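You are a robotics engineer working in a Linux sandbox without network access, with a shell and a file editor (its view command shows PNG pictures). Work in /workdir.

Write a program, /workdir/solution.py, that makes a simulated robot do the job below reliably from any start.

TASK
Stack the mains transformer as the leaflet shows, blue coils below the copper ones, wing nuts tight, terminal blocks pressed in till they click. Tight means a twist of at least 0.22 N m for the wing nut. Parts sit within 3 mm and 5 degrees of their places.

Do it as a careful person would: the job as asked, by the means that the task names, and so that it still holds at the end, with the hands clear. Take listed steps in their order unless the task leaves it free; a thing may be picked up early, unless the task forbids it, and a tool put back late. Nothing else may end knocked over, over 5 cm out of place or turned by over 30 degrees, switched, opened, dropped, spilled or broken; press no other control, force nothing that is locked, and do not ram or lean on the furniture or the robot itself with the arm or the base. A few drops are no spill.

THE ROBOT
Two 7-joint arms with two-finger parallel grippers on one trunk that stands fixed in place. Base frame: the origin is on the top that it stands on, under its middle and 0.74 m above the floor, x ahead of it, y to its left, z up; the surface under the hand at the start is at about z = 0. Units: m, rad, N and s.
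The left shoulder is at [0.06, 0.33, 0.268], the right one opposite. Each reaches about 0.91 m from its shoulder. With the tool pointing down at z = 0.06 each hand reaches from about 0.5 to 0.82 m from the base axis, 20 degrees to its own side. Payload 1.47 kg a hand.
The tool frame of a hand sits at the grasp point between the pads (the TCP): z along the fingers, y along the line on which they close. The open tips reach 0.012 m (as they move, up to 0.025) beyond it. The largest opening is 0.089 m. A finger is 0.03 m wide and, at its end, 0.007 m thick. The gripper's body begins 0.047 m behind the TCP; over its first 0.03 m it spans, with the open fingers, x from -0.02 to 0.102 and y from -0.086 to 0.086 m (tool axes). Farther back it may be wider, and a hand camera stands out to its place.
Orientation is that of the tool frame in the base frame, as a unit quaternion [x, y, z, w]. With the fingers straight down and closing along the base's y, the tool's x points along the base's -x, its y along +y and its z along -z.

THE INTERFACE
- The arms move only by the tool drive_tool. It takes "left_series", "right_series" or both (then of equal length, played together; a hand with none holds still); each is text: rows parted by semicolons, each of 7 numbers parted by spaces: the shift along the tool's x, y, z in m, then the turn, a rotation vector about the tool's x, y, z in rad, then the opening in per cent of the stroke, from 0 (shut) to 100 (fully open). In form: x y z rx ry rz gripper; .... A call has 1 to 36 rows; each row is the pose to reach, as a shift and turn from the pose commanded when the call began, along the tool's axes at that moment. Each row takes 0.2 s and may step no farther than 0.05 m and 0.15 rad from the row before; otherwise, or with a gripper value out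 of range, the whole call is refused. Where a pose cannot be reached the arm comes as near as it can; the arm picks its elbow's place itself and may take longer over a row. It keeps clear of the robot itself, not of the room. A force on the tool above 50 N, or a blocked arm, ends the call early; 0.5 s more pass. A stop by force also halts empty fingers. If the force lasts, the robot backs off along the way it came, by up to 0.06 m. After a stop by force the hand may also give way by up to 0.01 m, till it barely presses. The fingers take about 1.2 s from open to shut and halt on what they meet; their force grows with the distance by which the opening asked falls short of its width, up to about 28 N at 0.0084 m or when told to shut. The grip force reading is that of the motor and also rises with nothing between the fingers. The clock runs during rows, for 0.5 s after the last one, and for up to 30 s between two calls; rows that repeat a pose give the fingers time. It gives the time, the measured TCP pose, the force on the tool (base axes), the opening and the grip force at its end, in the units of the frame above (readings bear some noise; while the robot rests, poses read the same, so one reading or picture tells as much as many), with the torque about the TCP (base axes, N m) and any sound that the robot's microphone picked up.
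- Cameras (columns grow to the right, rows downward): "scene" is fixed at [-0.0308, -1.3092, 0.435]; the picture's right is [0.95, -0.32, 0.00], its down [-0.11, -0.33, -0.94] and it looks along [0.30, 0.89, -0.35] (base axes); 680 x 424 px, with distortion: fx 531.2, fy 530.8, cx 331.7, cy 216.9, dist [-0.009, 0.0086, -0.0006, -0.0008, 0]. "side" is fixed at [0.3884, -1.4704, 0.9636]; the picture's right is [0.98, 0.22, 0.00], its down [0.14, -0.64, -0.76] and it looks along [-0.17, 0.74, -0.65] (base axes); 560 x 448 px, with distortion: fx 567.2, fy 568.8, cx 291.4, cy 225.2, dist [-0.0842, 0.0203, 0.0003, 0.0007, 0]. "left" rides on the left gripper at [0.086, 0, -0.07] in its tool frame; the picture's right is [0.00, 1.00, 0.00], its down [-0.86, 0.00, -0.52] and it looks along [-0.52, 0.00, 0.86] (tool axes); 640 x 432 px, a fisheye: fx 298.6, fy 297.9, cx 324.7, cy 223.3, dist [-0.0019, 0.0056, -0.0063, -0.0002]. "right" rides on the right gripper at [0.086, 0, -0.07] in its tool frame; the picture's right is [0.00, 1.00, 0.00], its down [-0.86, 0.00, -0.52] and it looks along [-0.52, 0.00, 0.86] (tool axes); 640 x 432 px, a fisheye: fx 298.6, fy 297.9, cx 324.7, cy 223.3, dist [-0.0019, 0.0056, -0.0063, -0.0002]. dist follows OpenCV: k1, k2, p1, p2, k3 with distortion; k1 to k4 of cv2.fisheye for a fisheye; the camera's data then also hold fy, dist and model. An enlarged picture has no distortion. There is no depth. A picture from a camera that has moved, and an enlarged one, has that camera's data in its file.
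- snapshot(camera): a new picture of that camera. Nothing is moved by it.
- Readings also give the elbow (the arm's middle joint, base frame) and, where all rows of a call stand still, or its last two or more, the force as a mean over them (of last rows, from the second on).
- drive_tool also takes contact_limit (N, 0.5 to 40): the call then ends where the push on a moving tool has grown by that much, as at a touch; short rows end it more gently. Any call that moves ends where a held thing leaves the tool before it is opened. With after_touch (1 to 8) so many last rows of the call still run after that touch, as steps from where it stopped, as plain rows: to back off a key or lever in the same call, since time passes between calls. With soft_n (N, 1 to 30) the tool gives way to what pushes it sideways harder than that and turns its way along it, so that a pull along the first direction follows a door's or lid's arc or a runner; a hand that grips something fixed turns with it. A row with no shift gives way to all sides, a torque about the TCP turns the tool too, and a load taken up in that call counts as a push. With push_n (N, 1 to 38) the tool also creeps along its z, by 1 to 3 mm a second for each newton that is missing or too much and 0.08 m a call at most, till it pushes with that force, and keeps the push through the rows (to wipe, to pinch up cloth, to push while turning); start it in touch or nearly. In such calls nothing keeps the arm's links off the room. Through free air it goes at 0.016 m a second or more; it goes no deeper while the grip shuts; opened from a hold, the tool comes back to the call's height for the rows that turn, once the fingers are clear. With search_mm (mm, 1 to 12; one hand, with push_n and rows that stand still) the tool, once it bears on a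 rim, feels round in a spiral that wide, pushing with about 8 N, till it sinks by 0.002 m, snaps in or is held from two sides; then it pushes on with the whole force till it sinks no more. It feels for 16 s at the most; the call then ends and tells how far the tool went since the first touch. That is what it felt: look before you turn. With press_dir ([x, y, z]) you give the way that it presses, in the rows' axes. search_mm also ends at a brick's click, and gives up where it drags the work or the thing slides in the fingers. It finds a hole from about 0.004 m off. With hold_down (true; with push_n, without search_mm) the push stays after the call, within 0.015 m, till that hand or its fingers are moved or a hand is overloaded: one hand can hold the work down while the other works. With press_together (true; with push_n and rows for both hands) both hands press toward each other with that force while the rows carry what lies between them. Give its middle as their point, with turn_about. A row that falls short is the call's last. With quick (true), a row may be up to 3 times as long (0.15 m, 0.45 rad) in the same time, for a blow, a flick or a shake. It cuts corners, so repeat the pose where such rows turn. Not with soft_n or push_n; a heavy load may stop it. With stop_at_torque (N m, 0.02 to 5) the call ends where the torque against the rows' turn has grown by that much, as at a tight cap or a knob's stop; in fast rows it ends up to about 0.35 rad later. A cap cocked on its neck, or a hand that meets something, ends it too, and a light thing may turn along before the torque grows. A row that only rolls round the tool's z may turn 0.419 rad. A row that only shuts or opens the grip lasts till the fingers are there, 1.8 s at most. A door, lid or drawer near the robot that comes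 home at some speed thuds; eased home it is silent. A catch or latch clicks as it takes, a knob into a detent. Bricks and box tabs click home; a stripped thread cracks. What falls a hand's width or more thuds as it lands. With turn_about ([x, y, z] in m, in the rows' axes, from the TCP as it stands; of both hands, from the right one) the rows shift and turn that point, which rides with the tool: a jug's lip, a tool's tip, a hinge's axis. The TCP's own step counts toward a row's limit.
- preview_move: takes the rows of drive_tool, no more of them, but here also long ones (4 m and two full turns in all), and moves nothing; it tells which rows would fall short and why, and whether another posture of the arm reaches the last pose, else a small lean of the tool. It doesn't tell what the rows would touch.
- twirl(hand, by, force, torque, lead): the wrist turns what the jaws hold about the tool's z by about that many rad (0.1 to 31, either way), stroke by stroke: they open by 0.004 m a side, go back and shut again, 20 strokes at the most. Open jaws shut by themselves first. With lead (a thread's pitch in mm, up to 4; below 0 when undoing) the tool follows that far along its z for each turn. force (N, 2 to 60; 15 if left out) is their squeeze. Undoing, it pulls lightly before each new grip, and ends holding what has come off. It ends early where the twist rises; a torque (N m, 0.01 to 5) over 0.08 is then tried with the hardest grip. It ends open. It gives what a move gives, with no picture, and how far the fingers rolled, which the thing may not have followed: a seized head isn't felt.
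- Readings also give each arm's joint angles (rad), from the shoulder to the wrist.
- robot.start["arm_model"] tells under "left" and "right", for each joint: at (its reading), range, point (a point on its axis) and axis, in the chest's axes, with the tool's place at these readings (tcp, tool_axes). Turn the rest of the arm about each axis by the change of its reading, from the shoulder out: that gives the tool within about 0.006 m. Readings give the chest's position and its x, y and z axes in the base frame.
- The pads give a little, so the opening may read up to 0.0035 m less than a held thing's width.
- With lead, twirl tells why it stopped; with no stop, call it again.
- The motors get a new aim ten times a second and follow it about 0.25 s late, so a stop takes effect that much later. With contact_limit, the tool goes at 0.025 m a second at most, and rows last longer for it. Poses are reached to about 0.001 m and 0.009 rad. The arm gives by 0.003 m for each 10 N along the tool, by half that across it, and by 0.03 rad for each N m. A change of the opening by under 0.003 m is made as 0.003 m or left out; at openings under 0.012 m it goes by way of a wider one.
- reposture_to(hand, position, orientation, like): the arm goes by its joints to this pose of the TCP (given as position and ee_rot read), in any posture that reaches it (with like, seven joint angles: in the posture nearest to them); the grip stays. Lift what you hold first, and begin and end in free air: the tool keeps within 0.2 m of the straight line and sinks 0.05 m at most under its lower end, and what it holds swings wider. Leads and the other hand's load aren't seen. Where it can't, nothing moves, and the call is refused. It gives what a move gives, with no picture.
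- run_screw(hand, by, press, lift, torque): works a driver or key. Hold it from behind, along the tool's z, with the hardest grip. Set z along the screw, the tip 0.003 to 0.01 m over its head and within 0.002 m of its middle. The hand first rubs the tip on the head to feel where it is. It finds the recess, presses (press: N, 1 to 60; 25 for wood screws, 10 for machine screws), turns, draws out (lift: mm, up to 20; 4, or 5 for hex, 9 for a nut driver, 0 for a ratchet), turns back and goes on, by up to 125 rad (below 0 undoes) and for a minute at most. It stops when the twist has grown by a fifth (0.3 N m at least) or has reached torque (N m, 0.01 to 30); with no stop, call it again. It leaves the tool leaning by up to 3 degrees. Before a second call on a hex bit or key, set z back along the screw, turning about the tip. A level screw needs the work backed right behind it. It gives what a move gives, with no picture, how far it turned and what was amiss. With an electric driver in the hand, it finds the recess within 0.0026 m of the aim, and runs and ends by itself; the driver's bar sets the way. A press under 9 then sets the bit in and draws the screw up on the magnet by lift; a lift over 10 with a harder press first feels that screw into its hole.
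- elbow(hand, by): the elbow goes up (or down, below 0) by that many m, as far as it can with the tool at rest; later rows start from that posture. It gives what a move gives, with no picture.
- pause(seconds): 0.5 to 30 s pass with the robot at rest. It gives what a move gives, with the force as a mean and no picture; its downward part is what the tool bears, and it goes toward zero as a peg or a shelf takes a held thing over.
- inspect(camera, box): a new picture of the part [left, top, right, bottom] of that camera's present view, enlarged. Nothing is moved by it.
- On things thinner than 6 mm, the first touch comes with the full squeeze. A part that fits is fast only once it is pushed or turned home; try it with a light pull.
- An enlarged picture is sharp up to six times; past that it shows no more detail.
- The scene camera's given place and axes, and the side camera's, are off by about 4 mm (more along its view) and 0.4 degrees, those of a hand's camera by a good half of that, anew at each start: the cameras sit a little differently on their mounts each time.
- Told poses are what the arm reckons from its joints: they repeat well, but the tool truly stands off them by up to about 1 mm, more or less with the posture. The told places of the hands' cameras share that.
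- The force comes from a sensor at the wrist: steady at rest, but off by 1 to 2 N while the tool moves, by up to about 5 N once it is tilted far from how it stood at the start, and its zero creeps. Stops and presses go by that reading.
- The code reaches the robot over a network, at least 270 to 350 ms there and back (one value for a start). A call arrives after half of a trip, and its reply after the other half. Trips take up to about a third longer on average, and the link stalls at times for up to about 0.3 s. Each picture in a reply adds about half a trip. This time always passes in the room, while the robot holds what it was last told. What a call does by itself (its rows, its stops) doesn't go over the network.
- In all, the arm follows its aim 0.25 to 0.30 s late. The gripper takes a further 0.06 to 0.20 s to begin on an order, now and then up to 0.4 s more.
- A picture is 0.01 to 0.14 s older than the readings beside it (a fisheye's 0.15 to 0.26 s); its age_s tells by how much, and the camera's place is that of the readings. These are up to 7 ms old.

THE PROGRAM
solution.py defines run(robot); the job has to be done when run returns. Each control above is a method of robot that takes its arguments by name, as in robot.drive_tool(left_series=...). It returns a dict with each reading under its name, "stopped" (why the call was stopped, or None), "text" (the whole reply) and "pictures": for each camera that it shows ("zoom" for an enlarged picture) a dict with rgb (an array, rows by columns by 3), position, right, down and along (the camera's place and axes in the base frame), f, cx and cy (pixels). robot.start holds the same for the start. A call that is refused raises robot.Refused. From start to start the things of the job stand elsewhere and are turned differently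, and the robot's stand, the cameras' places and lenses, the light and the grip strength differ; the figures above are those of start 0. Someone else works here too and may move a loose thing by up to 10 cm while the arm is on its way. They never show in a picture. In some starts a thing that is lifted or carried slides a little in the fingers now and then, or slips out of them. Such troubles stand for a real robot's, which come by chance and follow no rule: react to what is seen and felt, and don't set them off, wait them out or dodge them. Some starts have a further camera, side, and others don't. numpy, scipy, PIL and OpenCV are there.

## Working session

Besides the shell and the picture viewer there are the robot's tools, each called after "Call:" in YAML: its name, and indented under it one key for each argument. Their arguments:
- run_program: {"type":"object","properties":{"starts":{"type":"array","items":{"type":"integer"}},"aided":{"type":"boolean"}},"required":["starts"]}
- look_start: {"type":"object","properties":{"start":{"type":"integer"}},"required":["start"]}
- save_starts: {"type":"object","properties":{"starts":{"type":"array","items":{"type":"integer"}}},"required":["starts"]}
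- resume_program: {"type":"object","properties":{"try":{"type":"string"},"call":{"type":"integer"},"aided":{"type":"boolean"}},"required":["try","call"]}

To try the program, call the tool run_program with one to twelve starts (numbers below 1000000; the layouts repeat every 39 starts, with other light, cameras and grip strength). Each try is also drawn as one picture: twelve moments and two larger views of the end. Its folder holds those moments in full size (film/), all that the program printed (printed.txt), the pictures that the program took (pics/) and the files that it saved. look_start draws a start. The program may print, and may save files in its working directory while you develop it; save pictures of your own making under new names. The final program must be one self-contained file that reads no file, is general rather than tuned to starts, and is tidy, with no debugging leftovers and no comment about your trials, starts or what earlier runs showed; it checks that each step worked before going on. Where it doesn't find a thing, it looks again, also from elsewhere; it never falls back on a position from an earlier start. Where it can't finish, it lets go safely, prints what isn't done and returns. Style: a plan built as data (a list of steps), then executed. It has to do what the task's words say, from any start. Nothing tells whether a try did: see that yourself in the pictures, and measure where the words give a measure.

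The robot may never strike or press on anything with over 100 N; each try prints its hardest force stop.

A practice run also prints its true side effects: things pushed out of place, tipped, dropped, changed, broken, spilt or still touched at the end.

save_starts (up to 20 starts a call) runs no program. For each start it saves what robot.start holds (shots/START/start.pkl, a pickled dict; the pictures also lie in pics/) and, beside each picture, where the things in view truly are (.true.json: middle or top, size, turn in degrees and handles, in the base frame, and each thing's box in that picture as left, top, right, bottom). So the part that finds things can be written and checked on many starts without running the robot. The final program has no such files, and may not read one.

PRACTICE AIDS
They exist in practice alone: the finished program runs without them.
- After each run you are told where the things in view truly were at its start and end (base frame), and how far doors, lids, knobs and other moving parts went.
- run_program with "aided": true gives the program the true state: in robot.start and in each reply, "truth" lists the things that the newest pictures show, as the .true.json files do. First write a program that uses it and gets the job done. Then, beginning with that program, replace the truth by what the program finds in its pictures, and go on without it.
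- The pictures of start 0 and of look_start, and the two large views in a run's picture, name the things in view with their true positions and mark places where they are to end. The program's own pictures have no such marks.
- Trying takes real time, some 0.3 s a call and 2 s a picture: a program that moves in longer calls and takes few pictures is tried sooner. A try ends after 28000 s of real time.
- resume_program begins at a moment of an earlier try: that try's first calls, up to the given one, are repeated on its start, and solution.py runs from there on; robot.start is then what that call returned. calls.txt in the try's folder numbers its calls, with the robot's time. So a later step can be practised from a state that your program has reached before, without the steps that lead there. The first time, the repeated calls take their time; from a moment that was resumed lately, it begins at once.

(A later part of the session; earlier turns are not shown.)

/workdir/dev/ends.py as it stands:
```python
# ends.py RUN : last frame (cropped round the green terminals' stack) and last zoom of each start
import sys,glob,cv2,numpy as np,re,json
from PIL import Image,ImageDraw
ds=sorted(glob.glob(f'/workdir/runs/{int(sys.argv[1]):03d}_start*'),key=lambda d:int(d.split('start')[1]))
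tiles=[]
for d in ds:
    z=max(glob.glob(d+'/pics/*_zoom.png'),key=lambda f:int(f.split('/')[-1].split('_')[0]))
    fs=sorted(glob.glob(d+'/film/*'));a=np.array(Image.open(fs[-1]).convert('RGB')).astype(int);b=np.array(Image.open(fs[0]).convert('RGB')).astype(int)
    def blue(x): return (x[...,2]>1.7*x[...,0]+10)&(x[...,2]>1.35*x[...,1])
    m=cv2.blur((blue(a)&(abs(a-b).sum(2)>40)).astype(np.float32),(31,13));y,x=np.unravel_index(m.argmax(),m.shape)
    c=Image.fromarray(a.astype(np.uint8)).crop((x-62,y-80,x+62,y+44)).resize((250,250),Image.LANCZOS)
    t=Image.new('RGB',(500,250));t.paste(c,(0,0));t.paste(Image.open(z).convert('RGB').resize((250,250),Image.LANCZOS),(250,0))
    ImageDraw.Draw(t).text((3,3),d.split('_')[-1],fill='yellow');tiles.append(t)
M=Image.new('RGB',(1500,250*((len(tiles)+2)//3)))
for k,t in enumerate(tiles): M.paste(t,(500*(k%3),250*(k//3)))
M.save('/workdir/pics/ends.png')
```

View /workdir/pics/last.png

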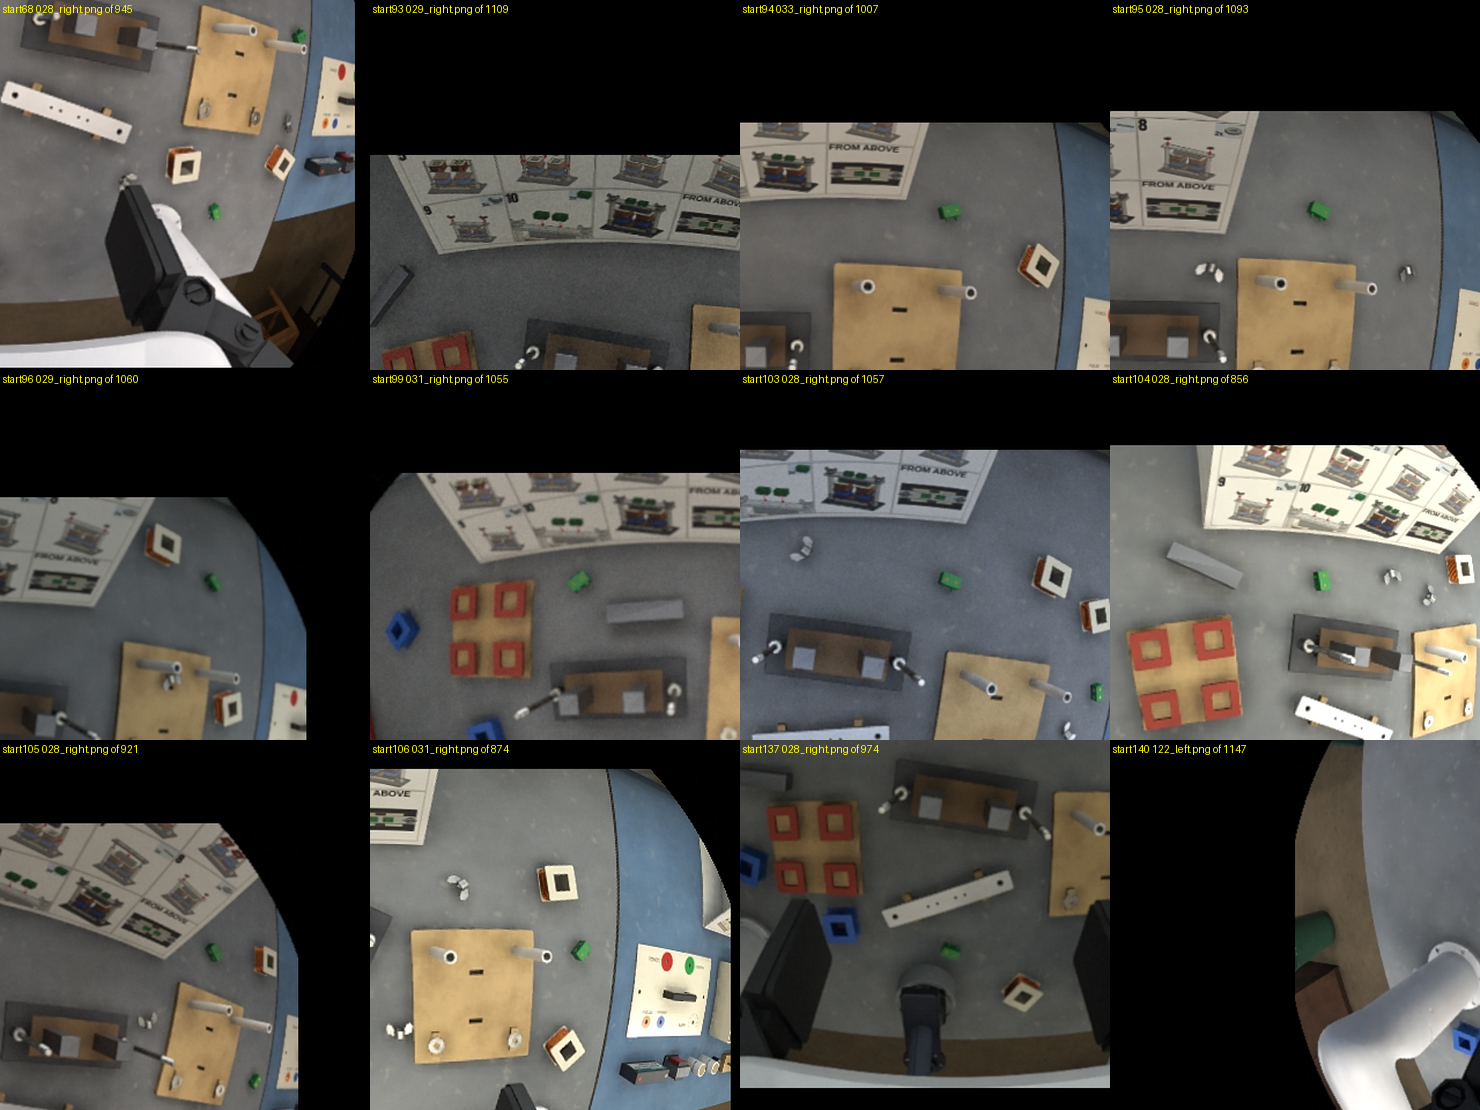

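Call:
run_program:
  starts: [69,109,71,72,74,75,115,77,156,162,124,129]

```text
start 69: the program ran to its end; ended at 1940 s after 907 calls; force stops 0; side effects: none; picture: runs/054_start69/film.png
truly, at the start (base frame, m): transformer core middle [0.317, -0.155, 0.075], turned -86.0 degrees; iron yoke middle [0.433, -0.168, 0.012], turned -156.0 degrees; clamp bar middle [0.178, -0.14, 0.016], turned -74.0 degrees; fibre spacer middle [0.287, 0.149, 0.02], turned -102.0 degrees; primary coil middle [0.126, 0.051, 0.014], turned -152.0 degrees; fibre spacer middle [0.27, 0.066, 0.02], turned -102.0 degrees; secondary coil middle [0.223, -0.631, 0.014], turned 27.0 degrees; stud sleeve middle [0.356, -0.334, 0.057], turned -87.0 degrees; steel washer middle [0.226, -0.34, 0.02], turned -87.0 degrees; fibre spacer middle [0.369, 0.131, 0.02], turned -102.0 degrees; primary coil middle [0.516, 0.177, 0.014], turned -145.0 degrees; fibre spacer middle [0.352, 0.049, 0.02], turned -102.0 degrees; secondary coil middle [0.145, -0.55, 0.014], turned 104.0 degrees; stud sleeve middle [0.362, -0.454, 0.057], turned -87.0 degrees; steel washer middle [0.232, -0.46, 0.02], turned -87.0 degrees; wing nut middle [0.448, -0.379, 0.008], turned -38.0 degrees
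truly, at the end (base frame, m): transformer core middle [0.317, -0.155, 0.075], turned -86.0 degrees; iron yoke middle [0.318, -0.156, 0.115], turned -85.0 degrees; clamp bar middle [0.318, -0.156, 0.131], turned -86.0 degrees; fibre spacer middle [0.321, -0.194, 0.071], turned -176.0 degrees; primary coil middle [0.315, -0.118, 0.054], turned -86.0 degrees; fibre spacer middle [0.321, -0.193, 0.037], turned -176.0 degrees; secondary coil middle [0.321, -0.194, 0.088], turned -175.0 degrees; stud sleeve middle [0.311, -0.075, 0.081], turned -38.0 degrees; steel washer middle [0.312, -0.075, 0.137], turned -166.0 degrees; fibre spacer middle [0.315, -0.117, 0.071], turned -86.0 degrees; primary coil middle [0.321, -0.193, 0.054], turned 94.0 degrees; fibre spacer middle [0.315, -0.117, 0.037], turned -86.0 degrees; secondary coil middle [0.315, -0.117, 0.088], turned 5.0 degrees; stud sleeve middle [0.324, -0.236, 0.081], turned -52.0 degrees; steel washer middle [0.323, -0.236, 0.137], turned -48.0 degrees; wing nut middle [0.324, -0.236, 0.149], turned -5.0 degrees
the terminal lies a little differently; trying again
the terminal lies a little differently; trying again
the terminal slipped from the fingers; looking for it

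start 109: the program ran to its end; ended at 2039 s after 945 calls; force stops 0; side effects: none; picture: runs/054_start109/film.png
truly, at the start (base frame, m): transformer core middle [0.315, 0.025, 0.075], turned -92.0 degrees; iron yoke middle [0.441, 0.04, 0.012], turned 144.0 degrees; clamp bar middle [0.225, 0.05, 0.016], turned -90.0 degrees; fibre spacer middle [0.25, 0.303, 0.02], turned -81.0 degrees; primary coil middle [0.117, 0.196, 0.014], turned -178.0 degrees; fibre spacer middle [0.263, 0.22, 0.02], turned -81.0 degrees; secondary coil middle [0.163, -0.194, 0.014], turned -163.0 degrees; stud sleeve middle [0.382, -0.183, 0.057], turned -89.0 degrees; steel washer middle [0.252, -0.185, 0.02], turned -89.0 degrees; fibre spacer middle [0.333, 0.316, 0.02], turned -81.0 degrees; primary coil middle [0.448, 0.289, 0.014], turned 27.0 degrees; fibre spacer middle [0.346, 0.233, 0.02], turned -81.0 degrees; secondary coil middle [0.429, -0.058, 0.014], turned 162.0 degrees; stud sleeve middle [0.384, -0.303, 0.057], turned -89.0 degrees; steel washer middle [0.254, -0.305, 0.02], turned -89.0 degrees; wing nut middle [0.27, -0.407, 0.008], turned -150.0 degrees
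truly, at the end (base frame, m): transformer core middle [0.315, 0.025, 0.075], turned -93.0 degrees; iron yoke middle [0.315, 0.024, 0.115], turned 88.0 degrees; clamp bar middle [0.316, 0.025, 0.131], turned -93.0 degrees; fibre spacer middle [0.317, 0.063, 0.071], turned -92.0 degrees; primary coil middle [0.317, 0.062, 0.054], turned -93.0 degrees; fibre spacer middle [0.317, 0.063, 0.037], turned -92.0 degrees; secondary coil middle [0.314, -0.013, 0.088], turned 177.0 degrees; stud sleeve middle [0.319, 0.105, 0.081], turned -59.0 degrees; steel washer middle [0.319, 0.106, 0.137], turned -136.0 degrees; fibre spacer middle [0.314, -0.013, 0.071], turned 177.0 degrees; primary coil middle [0.314, -0.013, 0.054], turned -92.0 degrees; fibre spacer middle [0.314, -0.014, 0.037], turned 177.0 degrees; secondary coil middle [0.317, 0.063, 0.088], turned 90.0 degrees; stud sleeve middle [0.311, -0.057, 0.081], turned -46.0 degrees; steel washer middle [0.311, -0.057, 0.137], turned -151.0 degrees; wing nut middle [0.312, -0.056, 0.149], turned -98.0 degrees
the right arm finds no way there; trying again
the right arm finds no way there; trying again
the right arm finds no way there; trying again
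the left arm finds no way there; trying again
the left arm finds no way there; trying again
the left arm finds no way there; trying again
the terminal lies a little differently; trying again
the terminal lies a little differently; trying again

start 71: the program ran to its end; ended at 1742 s after 843 calls; force stops 0; side effects: none; picture: runs/054_start71/film.png
truly, at the start (base frame, m): transformer core middle [0.379, -0.244, 0.075], turned 7.0 degrees; iron yoke middle [0.444, -0.011, 0.012], turned 157.0 degrees; clamp bar middle [0.217, -0.24, 0.016], turned -104.0 degrees; fibre spacer middle [0.257, 0.036, 0.02], turned -93.0 degrees; primary coil middle [0.356, 0.212, 0.014], turned 28.0 degrees; fibre spacer middle [0.253, -0.048, 0.02], turned -93.0 degrees; secondary coil middle [0.135, -0.653, 0.014], turned 109.0 degrees; stud sleeve middle [0.383, -0.491, 0.057], turned -96.0 degrees; steel washer middle [0.254, -0.478, 0.02], turned -96.0 degrees; fibre spacer middle [0.341, 0.032, 0.02], turned -93.0 degrees; primary coil middle [0.107, -0.092, 0.014], turned 116.0 degrees; fibre spacer middle [0.337, -0.052, 0.02], turned -93.0 degrees; secondary coil middle [0.471, -0.446, 0.014], turned 36.0 degrees; stud sleeve middle [0.371, -0.611, 0.057], turned -96.0 degrees; steel washer middle [0.242, -0.597, 0.02], turned -96.0 degrees; wing nut middle [0.16, -0.532, 0.008], turned 127.0 degrees
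truly, at the end (base frame, m): transformer core middle [0.379, -0.244, 0.075], turned 7.0 degrees; iron yoke middle [0.379, -0.244, 0.115], turned -173.0 degrees; clamp bar middle [0.379, -0.244, 0.131], turned -174.0 degrees; fibre spacer middle [0.342, -0.249, 0.071], turned -173.0 degrees; primary coil middle [0.342, -0.249, 0.054], turned -83.0 degrees; fibre spacer middle [0.342, -0.249, 0.037], turned -173.0 degrees; secondary coil middle [0.342, -0.249, 0.088], turned -174.0 degrees; stud sleeve middle [0.46, -0.235, 0.081], turned -60.0 degrees; steel washer middle [0.46, -0.234, 0.137], turned -74.0 degrees; fibre spacer middle [0.418, -0.24, 0.071], turned -173.0 degrees; primary coil middle [0.418, -0.24, 0.054], turned -173.0 degrees; fibre spacer middle [0.418, -0.24, 0.037], turned -173.0 degrees; secondary coil middle [0.418, -0.24, 0.088], turned 97.0 degrees; stud sleeve middle [0.299, -0.254, 0.081], turned -62.0 degrees; steel washer middle [0.299, -0.253, 0.137], turned -47.0 degrees; wing nut middle [0.299, -0.254, 0.149], turned 147.0 degrees
the left arm finds no way there; trying again
the terminal lies a little differently; trying again

start 72: the program ran to its end; ended at 2540 s after 1165 calls; force stops 0; side effects: none; picture: runs/054_start72/film.png
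truly, at the start (base frame, m): transformer core middle [0.331, -0.123, 0.075], turned -169.0 degrees; iron yoke middle [0.267, 0.343, 0.012], turned -72.0 degrees; clamp bar middle [0.17, -0.051, 0.016], turned -107.0 degrees; fibre spacer middle [0.158, 0.192, 0.02], turned -86.0 degrees; primary coil middle [0.039, 0.153, 0.014], turned 0.0 degrees; fibre spacer middle [0.163, 0.108, 0.02], turned -86.0 degrees; secondary coil middle [0.054, -0.471, 0.014], turned 115.0 degrees; stud sleeve middle [0.334, -0.262, 0.057], turned -91.0 degrees; steel washer middle [0.204, -0.26, 0.02], turned -91.0 degrees; fibre spacer middle [0.242, 0.197, 0.02], turned -86.0 degrees; primary coil middle [0.368, 0.051, 0.014], turned -75.0 degrees; fibre spacer middle [0.247, 0.113, 0.02], turned -86.0 degrees; secondary coil middle [0.276, -0.479, 0.014], turned -103.0 degrees; stud sleeve middle [0.332, -0.382, 0.057], turned -91.0 degrees; steel washer middle [0.202, -0.38, 0.02], turned -91.0 degrees; wing nut middle [0.111, -0.239, 0.008], turned 76.0 degrees
truly, at the end (base frame, m): transformer core middle [0.331, -0.123, 0.075], turned -169.0 degrees; iron yoke middle [0.331, -0.123, 0.115], turned -169.0 degrees; clamp bar middle [0.33, -0.123, 0.131], turned 11.0 degrees; fibre spacer middle [0.293, -0.131, 0.071], turned -79.0 degrees; primary coil middle [0.294, -0.131, 0.054], turned -79.0 degrees; fibre spacer middle [0.294, -0.13, 0.037], turned 11.0 degrees; secondary coil middle [0.293, -0.13, 0.088], turned -169.0 degrees; stud sleeve middle [0.411, -0.108, 0.081], turned -74.0 degrees; steel washer middle [0.41, -0.108, 0.137], turned -118.0 degrees; fibre spacer middle [0.369, -0.116, 0.071], turned -169.0 degrees; primary coil middle [0.368, -0.116,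 0.054], turned -79.0 degrees; fibre spacer middle [0.368, -0.115, 0.037], turned -169.0 degrees; secondary coil middle [0.368, -0.116, 0.088], turned -79.0 degrees; stud sleeve middle [0.251, -0.138, 0.081], turned -30.0 degrees; steel washer middle [0.252, -0.138, 0.137], turned -26.0 degrees; wing nut middle [0.251, -0.138, 0.149], turned -87.0 degrees
the right arm finds no way there; trying again
the right arm finds no way there; trying again
the right arm finds no way there; trying again
the right arm finds no way there; trying again
the right arm finds no way there; trying again
the right arm finds no way there; trying again
the left arm finds no way there; trying again
the left arm finds no way there; trying again
the left arm finds no way there; trying again
the left arm finds no way there; trying again
the left arm finds no way there; trying again
the left arm finds no way there; trying again
the left arm finds no way there; trying again
the left arm finds no way there; trying again
the left arm finds no way there; trying again

start 74: the program ran to its end; ended at 4009 s after 1314 calls; force stops 0; side effects: none; picture: runs/054_start74/film.png
truly, at the start (base frame, m): transformer core middle [0.375, -0.285, 0.075], turned -77.0 degrees; iron yoke middle [0.447, -0.124, 0.012], turned 175.0 degrees; clamp bar middle [0.269, -0.261, 0.016], turned -91.0 degrees; fibre spacer middle [0.228, 0.008, 0.02], turned -97.0 degrees; primary coil middle [0.388, 0.185, 0.014], turned 162.0 degrees; fibre spacer middle [0.218, -0.075, 0.02], turned -97.0 degrees; secondary coil middle [0.266, -0.66, 0.014], turned 159.0 degrees; stud sleeve middle [0.385, -0.44, 0.057], turned -90.0 degrees; steel washer middle [0.255, -0.44, 0.02], turned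 -90.0 degrees; fibre spacer middle [0.312, -0.002, 0.02], turned -97.0 degrees; primary coil middle [0.11, 0.106, 0.014], turned 85.0 degrees; fibre spacer middle [0.301, -0.086, 0.02], turned -97.0 degrees; secondary coil middle [0.048, -0.564, 0.014], turned -13.0 degrees; stud sleeve middle [0.385, -0.56, 0.057], turned -90.0 degrees; steel washer middle [0.255, -0.56, 0.02], turned -90.0 degrees; wing nut middle [0.214, -0.496, 0.008], turned -11.0 degrees
truly, at the end (base frame, m): transformer core middle [0.375, -0.285, 0.075], turned -77.0 degrees; iron yoke middle [0.376, -0.285, 0.116], turned 103.0 degrees; clamp bar middle [0.375, -0.285, 0.132], turned -77.0 degrees; fibre spacer middle [0.385, -0.322, 0.071], turned 103.0 degrees; primary coil middle [0.367, -0.247, 0.054], turned -167.0 degrees; fibre spacer middle [0.384, -0.322, 0.037], turned 103.0 degrees; secondary coil middle [0.367, -0.248, 0.088], turned 103.0 degrees; stud sleeve middle [0.357, -0.206, 0.081], turned -44.0 degrees; steel washer middle [0.357, -0.206, 0.137], turned -40.0 degrees; fibre spacer middle [0.367, -0.248, 0.071], turned -77.0 degrees; primary coil middle [0.384, -0.322, 0.054], turned -77.0 degrees; fibre spacer middle [0.368, -0.248, 0.037], turned -77.0 degrees; secondary coil middle [0.385, -0.322, 0.088], turned 103.0 degrees; stud sleeve middle [0.393, -0.364, 0.081], turned -65.0 degrees; steel washer middle [0.394, -0.363, 0.137], turned -116.0 degrees; wing nut middle [0.205, -0.501, 0.008], turned -4.0 degrees
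the nut lies a little differently; trying again
the nut is not where it was; looking for it
the fingers met something beside the nut; trying again
the fingers met something beside the nut; trying again
Stopped: the nut did not get to its place. Not done: nut, tightening the nuts, terminal, terminal.

start 75: the program ran to its end; ended at 1971 s after 922 calls; force stops 0; side effects: none; picture: runs/054_start75/film.png
truly, at the start (base frame, m): transformer core middle [0.335, -0.094, 0.075], turned -89.0 degrees; iron yoke middle [0.115, -0.037, 0.012], turned 37.0 degrees; clamp bar middle [0.224, -0.057, 0.016], turned -82.0 degrees; fibre spacer middle [0.25, 0.181, 0.02], turned -75.0 degrees; primary coil middle [0.474, 0.022, 0.014], turned 56.0 degrees; fibre spacer middle [0.273, 0.1, 0.02], turned -75.0 degrees; secondary coil middle [0.153, -0.468, 0.014], turned 169.0 degrees; stud sleeve middle [0.382, -0.245, 0.057], turned -91.0 degrees; steel washer middle [0.252, -0.243, 0.02], turned -91.0 degrees; fibre spacer middle [0.331, 0.203, 0.02], turned -75.0 degrees; primary coil middle [0.449, 0.204, 0.014], turned -48.0 degrees; fibre spacer middle [0.354, 0.122, 0.02], turned -75.0 degrees; secondary coil middle [0.168, -0.22, 0.014], turned -133.0 degrees; stud sleeve middle [0.381, -0.364, 0.057], turned -91.0 degrees; steel washer middle [0.251, -0.363, 0.02], turned -91.0 degrees; wing nut middle [0.312, -0.365, 0.018], turned 93.0 degrees
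truly, at the end (base frame, m): transformer core middle [0.335, -0.094, 0.075], turned -90.0 degrees; iron yoke middle [0.336, -0.094, 0.115], turned 90.0 degrees; clamp bar middle [0.335, -0.094, 0.131], turned -90.0 degrees; fibre spacer middle [0.335, -0.056, 0.071], turned -90.0 degrees; primary coil middle [0.335, -0.056, 0.054], turned 91.0 degrees; fibre spacer middle [0.335, -0.055, 0.037], turned -89.0 degrees; secondary coil middle [0.336, -0.132, 0.088], turned 0.0 degrees; stud sleeve middle [0.335, -0.013, 0.081], turned -62.0 degrees; steel washer middle [0.335, -0.013, 0.137], turned -120.0 degrees; fibre spacer middle [0.335, -0.132, 0.071], turned -180.0 degrees; primary coil middle [0.335, -0.132, 0.054], turned -90.0 degrees; fibre spacer middle [0.335, -0.132, 0.037], turned -89.0 degrees; secondary coil middle [0.334, -0.056, 0.088], turned 91.0 degrees; stud sleeve middle [0.335, -0.175, 0.081], turned -61.0 degrees; steel washer middle [0.335, -0.175, 0.137], turned -42.0 degrees; wing nut middle [0.335, -0.175, 0.149], turned -10.0 degrees
the left arm finds no way there; trying again
the left arm finds no way there; trying again
the nut lies a little differently; trying again
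the terminal lies a little differently; trying again
the terminal lies a little differently; trying again

start 115: the program ran to its end; ended at 2069 s after 1053 calls; force stops 0; side effects: none; picture: runs/054_start115/film.png
truly, at the start (base frame, m): transformer core middle [0.363, -0.385, 0.075], turned 180.0 degrees; iron yoke middle [0.162, -0.084, 0.012], turned -180.0 degrees; clamp bar middle [0.191, -0.378, 0.016], turned -96.0 degrees; fibre spacer middle [0.311, -0.078, 0.02], turned -118.0 degrees; primary coil middle [0.193, 0.041, 0.014], turned -49.0 degrees; fibre spacer middle [0.272, -0.152, 0.02], turned -118.0 degrees; secondary coil middle [0.248, -0.775, 0.014], turned -177.0 degrees; stud sleeve middle [0.398, -0.567, 0.057], turned -85.0 degrees; steel washer middle [0.268, -0.577, 0.02], turned -85.0 degrees; fibre spacer middle [0.385, -0.117, 0.02], turned -118.0 degrees; primary coil middle [0.396, 0.056, 0.014], turned -130.0 degrees; fibre spacer middle [0.346, -0.191, 0.02], turned -118.0 degrees; secondary coil middle [0.158, -0.53, 0.014], turned -9.0 degrees; stud sleeve middle [0.407, -0.686, 0.057], turned -85.0 degrees; steel washer middle [0.278, -0.697, 0.02], turned -85.0 degrees; wing nut middle [0.208, -0.637, 0.008], turned 94.0 degrees
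truly, at the end (base frame, m): transformer core middle [0.363, -0.385, 0.075], turned 180.0 degrees; iron yoke middle [0.364, -0.385, 0.115], turned 179.0 degrees; clamp bar middle [0.364, -0.385, 0.131], turned 179.0 degrees; fibre spacer middle [0.325, -0.384, 0.071], turned 179.0 degrees; primary coil middle [0.326, -0.384, 0.054], turned 89.0 degrees; fibre spacer middle [0.325, -0.384, 0.037], turned 0.0 degrees; secondary coil middle [0.325, -0.384, 0.088], turned -91.0 degrees; stud sleeve middle [0.444, -0.385, 0.081], turned -69.0 degrees; steel washer middle [0.444, -0.385, 0.137], turned -85.0 degrees; fibre spacer middle [0.401, -0.385, 0.071], turned 180.0 degrees; primary coil middle [0.401, -0.385, 0.054], turned 180.0 degrees; fibre spacer middle [0.401, -0.385, 0.037], turned -90.0 degrees; secondary coil middle [0.402, -0.385, 0.088], turned -90.0 degrees; stud sleeve middle [0.282, -0.385, 0.081], turned -53.0 degrees; steel washer middle [0.282, -0.385, 0.137], turned -53.0 degrees; wing nut middle [0.282, -0.384, 0.149], turned -37.0 degrees
the core has moved; trying again
the yoke had to be put right; trying again
the washer does not fit onto the core; trying again
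the right arm finds no way there; trying again
the washer is not seen where it was put; looking for it
the nut stops short of its seat; trying again
the nut stops short of its seat; trying again
the terminal lies a little differently; trying again
the terminal lies a little differently; trying again

start 77: the program ran to its end; ended at 2526 s after 1148 calls; force stops 0; side effects: none; picture: runs/054_start77/film.png
truly, at the start (base frame, m): transformer core middle [0.355, -0.379, 0.075], turned 103.0 degrees; iron yoke middle [0.109, -0.117, 0.012], turned 73.0 degrees; clamp bar middle [0.186, -0.296, 0.016], turned -102.0 degrees; fibre spacer middle [0.328, -0.109, 0.02], turned -65.0 degrees; primary coil middle [0.176, 0.034, 0.014], turned 154.0 degrees; fibre spacer middle [0.364, -0.185, 0.02], turned -65.0 degrees; secondary coil middle [0.545, -0.626, 0.014], turned 162.0 degrees; stud sleeve middle [0.382, -0.553, 0.057], turned -91.0 degrees; steel washer middle [0.252, -0.55, 0.02], turned -91.0 degrees; fibre spacer middle [0.405, -0.074, 0.02], turned -65.0 degrees; primary coil middle [0.215, -0.046, 0.014], turned 88.0 degrees; fibre spacer middle [0.44, -0.15, 0.02], turned -65.0 degrees; secondary coil middle [0.449, -0.759, 0.014], turned -90.0 degrees; stud sleeve middle [0.379, -0.673, 0.057], turned -91.0 degrees; steel washer middle [0.249, -0.67, 0.02], turned -91.0 degrees; wing nut middle [0.459, -0.261, 0.008], turned -153.0 degrees
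truly, at the end (base frame, m): transformer core middle [0.355, -0.379, 0.075], turned 103.0 degrees; iron yoke middle [0.356, -0.379, 0.115], turned -78.0 degrees; clamp bar middle [0.355, -0.379, 0.131], turned -77.0 degrees; fibre spacer middle [0.347, -0.342, 0.071], turned 12.0 degrees; primary coil middle [0.364, -0.416, 0.054], turned 12.0 degrees; fibre spacer middle [0.347, -0.342, 0.037], turned 12.0 degrees; secondary coil middle [0.347, -0.342, 0.088], turned -167.0 degrees; stud sleeve middle [0.337, -0.3, 0.081], turned -52.0 degrees; steel washer middle [0.337, -0.3, 0.137], turned -74.0 degrees; fibre spacer middle [0.363, -0.416, 0.071], turned -78.0 degrees; primary coil middle [0.347, -0.342, 0.054], turned 103.0 degrees; fibre spacer middle [0.363, -0.416, 0.037], turned -167.0 degrees; secondary coil middle [0.363, -0.416, 0.088], turned 102.0 degrees; stud sleeve middle [0.373, -0.459, 0.081], turned -134.0 degrees; steel washer middle [0.373, -0.458, 0.137], turned -88.0 degrees; wing nut middle [0.337, -0.3, 0.149], turned -115.0 degrees
the blue coil stops short of its seat; trying again
the spacer slipped from the fingers; looking for it
the sleeve slipped from the fingers; looking for it
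the terminal slipped from the fingers; looking for it
the terminal slipped from the fingers; looking for it
the terminal lies a little differently; trying again
the terminal lies a little differently; trying again

start 156: the program ran to its end; ended at 2160 s after 1050 calls; force stops 0; side effects: none; picture: runs/054_start156/film.png
truly, at the start (base frame, m): transformer core middle [0.422, -0.392, 0.075], turned 94.0 degrees; iron yoke middle [0.138, -0.065, 0.012], turned -20.0 degrees; clamp bar middle [0.186, -0.334, 0.016], turned -110.0 degrees; fibre spacer middle [0.337, -0.035, 0.02], turned -117.0 degrees; primary coil middle [0.51, 0.037, 0.014], turned 101.0 degrees; fibre spacer middle [0.299, -0.11, 0.02], turned -117.0 degrees; secondary coil middle [0.374, -0.798, 0.014], turned 50.0 degrees; stud sleeve middle [0.297, -0.556, 0.057], turned -99.0 degrees; steel washer middle [0.169, -0.535, 0.02], turned -99.0 degrees; fibre spacer middle [0.412, -0.073, 0.02], turned -117.0 degrees; primary coil middle [0.083, -0.224, 0.014], turned -26.0 degrees; fibre spacer middle [0.374, -0.148, 0.02], turned -117.0 degrees; secondary coil middle [0.167, -0.792, 0.014], turned -158.0 degrees; stud sleeve middle [0.277, -0.674, 0.057], turned -99.0 degrees; steel washer middle [0.149, -0.653, 0.02], turned -99.0 degrees; wing nut middle [0.281, -0.265, 0.008], turned -124.0 degrees
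truly, at the end (base frame, m): transformer core middle [0.422, -0.392, 0.075], turned 94.0 degrees; iron yoke middle [0.422, -0.392, 0.115], turned -86.0 degrees; clamp bar middle [0.422, -0.392, 0.131], turned -86.0 degrees; fibre spacer middle [0.425, -0.431, 0.071], turned 94.0 degrees; primary coil middle [0.425, -0.43, 0.054], turned 4.0 degrees; fibre spacer middle [0.425, -0.43, 0.037], turned 94.0 degrees; secondary coil middle [0.419, -0.354, 0.088], turned 4.0 degrees; stud sleeve middle [0.416, -0.311, 0.081], turned -51.0 degrees; steel washer middle [0.416, -0.312, 0.137], turned -62.0 degrees; fibre spacer middle [0.42, -0.355, 0.071], turned -86.0 degrees; primary coil middle [0.42, -0.354, 0.054], turned 94.0 degrees; fibre spacer middle [0.42, -0.355, 0.037], turned -85.0 degrees; secondary coil middle [0.425, -0.431, 0.088], turned 4.0 degrees; stud sleeve middle [0.428, -0.472, 0.081], turned -65.0 degrees; steel washer middle [0.428, -0.473, 0.137], turned -94.0 degrees; wing nut middle [0.416, -0.312, 0.149], turned -5.0 degrees
the yoke slipped from the fingers; looking for it
the left arm finds no way there; trying again
the nut slipped from the fingers; looking for it
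the nut is not seen in the fingers; trying again
the nut is not seen in the fingers; trying again
the terminal lies a little differently; trying again
the terminal lies a little differently; trying again

start 162: the program ran to its end; ended at 1796 s after 872 calls; force stops 0; side effects: none; picture: runs/054_start162/film.png
truly, at the start (base frame, m): transformer core middle [0.37, -0.293, 0.075], turned 10.0 degrees; iron yoke middle [0.424, -0.106, 0.012], turned -86.0 degrees; clamp bar middle [0.216, -0.241, 0.016], turned -99.0 degrees; fibre spacer middle [0.249, -0.011, 0.02], turned -86.0 degrees; primary coil middle [0.13, -0.069, 0.014], turned 73.0 degrees; fibre spacer middle [0.255, -0.094, 0.02], turned -86.0 degrees; secondary coil middle [0.14, -0.486, 0.014], turned -44.0 degrees; stud sleeve middle [0.388, -0.45, 0.057], turned -103.0 degrees; steel washer middle [0.261, -0.421, 0.02], turned -103.0 degrees; fibre spacer middle [0.333, -0.005, 0.02], turned -86.0 degrees; primary coil middle [0.356, 0.167, 0.014], turned -84.0 degrees; fibre spacer middle [0.339, -0.088, 0.02], turned -86.0 degrees; secondary coil middle [0.496, -0.674, 0.014], turned -91.0 degrees; stud sleeve middle [0.361, -0.567, 0.057], turned -103.0 degrees; steel washer middle [0.234, -0.538, 0.02], turned -103.0 degrees; wing nut middle [0.406, -0.641, 0.008], turned -28.0 degrees
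truly, at the end (base frame, m): transformer core middle [0.37, -0.292, 0.075], turned 10.0 degrees; iron yoke middle [0.37, -0.292, 0.115], turned -170.0 degrees; clamp bar middle [0.371, -0.292, 0.131], turned 10.0 degrees; fibre spacer middle [0.332, -0.299, 0.071], turned -170.0 degrees; primary coil middle [0.408, -0.286, 0.054], turned 10.0 degrees; fibre spacer middle [0.333, -0.3, 0.037], turned -170.0 degrees; secondary coil middle [0.407, -0.286, 0.088], turned -170.0 degrees; stud sleeve middle [0.45, -0.279, 0.081], turned -77.0 degrees; steel washer middle [0.45, -0.278, 0.137], turned -58.0 degrees; fibre spacer middle [0.407, -0.285, 0.071], turned -170.0 degrees; primary coil middle [0.332, -0.299, 0.054], turned 100.0 degrees; fibre spacer middle [0.408, -0.285, 0.037], turned -80.0 degrees; secondary coil middle [0.333, -0.299, 0.088], turned -80.0 degrees; stud sleeve middle [0.29, -0.308, 0.081], turned -49.0 degrees; steel washer middle [0.29, -0.307, 0.137], turned -78.0 degrees; wing nut middle [0.291, -0.307, 0.149], turned -26.0 degrees
the terminal lies a little differently; trying again
the terminal lies a little differently; trying again

start 124: the program ran to its end; ended at 2170 s after 992 calls; force stops 0; side effects: none; picture: runs/054_start124/film.png
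truly, at the start (base frame, m): transformer core middle [0.388, -0.074, 0.075], turned -169.0 degrees; iron yoke middle [0.437, 0.377, 0.012], turned -14.0 degrees; clamp bar middle [0.212, 0.041, 0.016], turned -103.0 degrees; fibre spacer middle [0.329, 0.146, 0.02], turned -91.0 degrees; primary coil middle [0.382, 0.283, 0.014], turned 37.0 degrees; fibre spacer middle [0.327, 0.062, 0.02], turned -91.0 degrees; secondary coil middle [0.187, -0.444, 0.014], turned 143.0 degrees; stud sleeve middle [0.448, -0.271, 0.057], turned -107.0 degrees; steel washer middle [0.324, -0.233, 0.02], turned -107.0 degrees; fibre spacer middle [0.413, 0.144, 0.02], turned -91.0 degrees; primary coil middle [0.195, 0.288, 0.014], turned 30.0 degrees; fibre spacer middle [0.411, 0.06, 0.02], turned -91.0 degrees; secondary coil middle [0.164, -0.168, 0.014], turned -177.0 degrees; stud sleeve middle [0.414, -0.386, 0.057], turned -107.0 degrees; steel washer middle [0.289, -0.348, 0.02], turned -107.0 degrees; wing nut middle [0.295, -0.462, 0.008], turned 164.0 degrees
truly, at the end (base frame, m): transformer core middle [0.388, -0.074, 0.075], turned -169.0 degrees; iron yoke middle [0.388, -0.074, 0.115], turned 11.0 degrees; clamp bar middle [0.389, -0.073, 0.131], turned -169.0 degrees; fibre spacer middle [0.352, -0.082, 0.071], turned -169.0 degrees; primary coil middle [0.426, -0.067, 0.054], turned 101.0 degrees; fibre spacer middle [0.351, -0.082, 0.037], turned 101.0 degrees; secondary coil middle [0.351, -0.082, 0.088], turned -79.0 degrees; stud sleeve middle [0.468, -0.059, 0.081], turned -74.0 degrees; steel washer middle [0.468, -0.059, 0.137], turned -142.0 degrees; fibre spacer middle [0.426, -0.067, 0.071], turned -169.0 degrees; primary coil middle [0.352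, -0.082, 0.054], turned -79.0 degrees; fibre spacer middle [0.426, -0.067, 0.037], turned -169.0 degrees; secondary coil middle [0.426, -0.067, 0.088], turned 101.0 degrees; stud sleeve middle [0.309, -0.089, 0.081], turned -51.0 degrees; steel washer middle [0.309, -0.09, 0.137], turned -131.0 degrees; wing nut middle [0.468, -0.058, 0.149], turned -25.0 degrees
the copper coil stops short of its seat; trying again
the nut slipped from the fingers; looking for it
the fingers did not close on the nut; trying again
the fingers met something beside the nut; trying again
the fingers met something beside the nut; trying again
the terminal lies a little differently; trying again
the terminal lies a little differently; trying again
the terminal lies a little differently; trying again

start 129: the program ran to its end; ended at 1951 s after 901 calls; force stops 0; side effects: none; picture: runs/054_start129/film.png
truly, at the start (base frame, m): transformer core middle [0.377, -0.283, 0.075], turned 167.0 degrees; iron yoke middle [0.425, -0.087, 0.012], turned 103.0 degrees; clamp bar middle [0.202, -0.248, 0.016], turned -85.0 degrees; fibre spacer middle [0.249, -0.014, 0.02], turned -89.0 degrees; primary coil middle [0.098, -0.131, 0.014], turned 140.0 degrees; fibre spacer middle [0.251, -0.098, 0.02], turned -89.0 degrees; secondary coil middle [0.272, -0.617, 0.014], turned -69.0 degrees; stud sleeve middle [0.359, -0.403, 0.057], turned -86.0 degrees; steel washer middle [0.229, -0.412, 0.02], turned -86.0 degrees; fibre spacer middle [0.333, -0.012, 0.02], turned -89.0 degrees; primary coil middle [0.516, 0.069, 0.014], turned 104.0 degrees; fibre spacer middle [0.335, -0.096, 0.02], turned -89.0 degrees; secondary coil middle [0.123, -0.564, 0.014],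 turned -52.0 degrees; stud sleeve middle [0.367, -0.523, 0.057], turned -86.0 degrees; steel washer middle [0.237, -0.531, 0.02], turned -86.0 degrees; wing nut middle [0.442, -0.562, 0.008], turned 39.0 degrees
truly, at the end (base frame, m): transformer core middle [0.377, -0.283, 0.075], turned 167.0 degrees; iron yoke middle [0.377, -0.283, 0.115], turned -13.0 degrees; clamp bar middle [0.377, -0.283, 0.131], turned -13.0 degrees; fibre spacer middle [0.414, -0.292, 0.071], turned 167.0 degrees; primary coil middle [0.34, -0.275, 0.054], turned -13.0 degrees; fibre spacer middle [0.413, -0.292, 0.037], turned 167.0 degrees; secondary coil middle [0.34, -0.275, 0.088], turned -13.0 degrees; stud sleeve middle [0.298, -0.266, 0.081], turned -54.0 degrees; steel washer middle [0.298, -0.264, 0.137], turned -50.0 degrees; fibre spacer middle [0.339, -0.275, 0.071], turned -13.0 degrees; primary coil middle [0.414, -0.292, 0.054], turned 77.0 degrees; fibre spacer middle [0.339, -0.275, 0.037], turned 167.0 degrees; secondary coil middle [0.414, -0.292, 0.088], turned -102.0 degrees; stud sleeve middle [0.455, -0.301, 0.081], turned -55.0 degrees; steel washer middle [0.456, -0.302, 0.137], turned -77.0 degrees; wing nut middle [0.456, -0.301, 0.149], turned -67.0 degrees
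the left arm finds no way there; trying again
the washer lies a little differently; trying again
the nut is not where it was; looking for it
the terminal lies a little differently; trying again
the terminal lies a little differently; trying again
```

```bash
cd /workdir && python3 dev/ends.py 054; awk '{print $1,$2,$4}' runs/054_start74/calls.txt | awk 'NR>1{ if ($2-p>12) printf "%s(+%.0f %s) ", $1, $2-p, $3 } {p=$2}' | fold -w 200 | tail -12; echo; ls runs/054_start74/pics/*_zoom.png | sed 's/.*\///;s/_zoom.png//' | sort -n | tail -60 | tr '\n' ' '; sed -n '/    def fit(self, kind, seat, finish)/,/    def retighten/p' solution.py
```

```text
23(+21 elbow) 50(+31 preview_move) 591(+18 preview_move) 603(+13 preview_move) 629(+18 preview_move) 641(+20 preview_move) 653(+15 preview_move) 670(+24 preview_move) 682(+15 preview_move) 699(+25 pre
view_move) 711(+18 preview_move) 737(+27 preview_move) 749(+20 preview_move) 774(+27 preview_move) 786(+18 preview_move) 804(+26 preview_move) 816(+16 preview_move) 834(+28 preview_move) 846(+19 elbow
) 864(+28 preview_move) 876(+18 preview_move) 895(+29 preview_move) 907(+16 preview_move) 924(+29 preview_move) 936(+18 preview_move) 954(+28 preview_move) 966(+19 elbow) 986(+29 preview_move) 998(+20
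 preview_move) 1016(+28 preview_move) 1028(+17 preview_move) 1046(+29 preview_move) 1058(+19 preview_move) 1076(+28 preview_move) 1088(+20 elbow) 1108(+28 preview_move) 1120(+18 preview_move) 1137(+31
 preview_move) 1149(+20 preview_move) 1168(+30 preview_move) 1180(+19 preview_move) 1198(+30 preview_move) 1210(+17 preview_move) 1229(+29 preview_move) 1241(+19 preview_move) 1263(+31 elbow) 1282(+18
 preview_move) 1300(+29 preview_move) 1312(+16 elbow) 
1149 1152 1155 1158 1169 1172 1175 1178 1181 1184 1187 1190 1199 1202 1205 1208 1211 1214 1217 1220 1230 1233 1236 1239 1243 1246 1249 1252 1261 1264 1267 1270 1273 1276 1279 1282 1293 1296 1299 1302 1305 1308 1311 1314 1324 1328 1332 1336 1340 1350 1353 1356 1365 1368 1371 1374 1377 1380 1383 1386     def fit(self, kind, seat, finish):
        """Brings a part of the kind to the seat, with stops on the way where needed."""
        bench = self.bench
        loose = bench.loose(kind) or [self.seek(kind, seat.place)]
        thing = min(loose, key=lambda each: gap_between(each.pose, seat.place))
        for _ in range(LEGS_A_PART):
            try:
                if finish is Worker.plug or not seat.holds(thing):
                    leg = self.planner.first_leg(thing, seat)
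                    target = leg.end
                    self.calibrate(leg.hand)
                    self.view_holder(leg)
                    if leg.last and kind == "bar":
                        self.put_right(leg.views)
                    target = leg.start
                    if not leg.grip.width:
                        self.drag(leg)
                        thing = self.find_again(thing)
                        continue
                    self.take(leg)
                    if not self.deliver(leg, finish):
                        continue
                if thing.shape.spins:
                    self.tighten(thing, seat)
                break
            except Lost as trouble:
                print(f"{trouble}; looking for it")
                for hand in self.hands.values():
                    self.free(hand)
                thing = self.find_again(thing)
            except Trouble as trouble:
                if isinstance(trouble, GiveUp) or leg.hand.load:
                    raise
                print(f"{trouble}; trying again")
                hands = [leg.hand] if isinstance(trouble, OutOfReach) else self.hands.values()
                self.planner.failed += [(hand, target) for hand in hands] * trouble.weight
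                if isinstance(trouble, Moved):
                    with contextlib.suppress(Moved):
                        self.measure_holder(leg.seat.holder, self.look_wide(leg.seat.holder.pose), 0.11)
        else:
            raise GiveUp(f"the {kind} did not get to its place")
        bench.fitted[thing] = seat

    def retighten(self):
```

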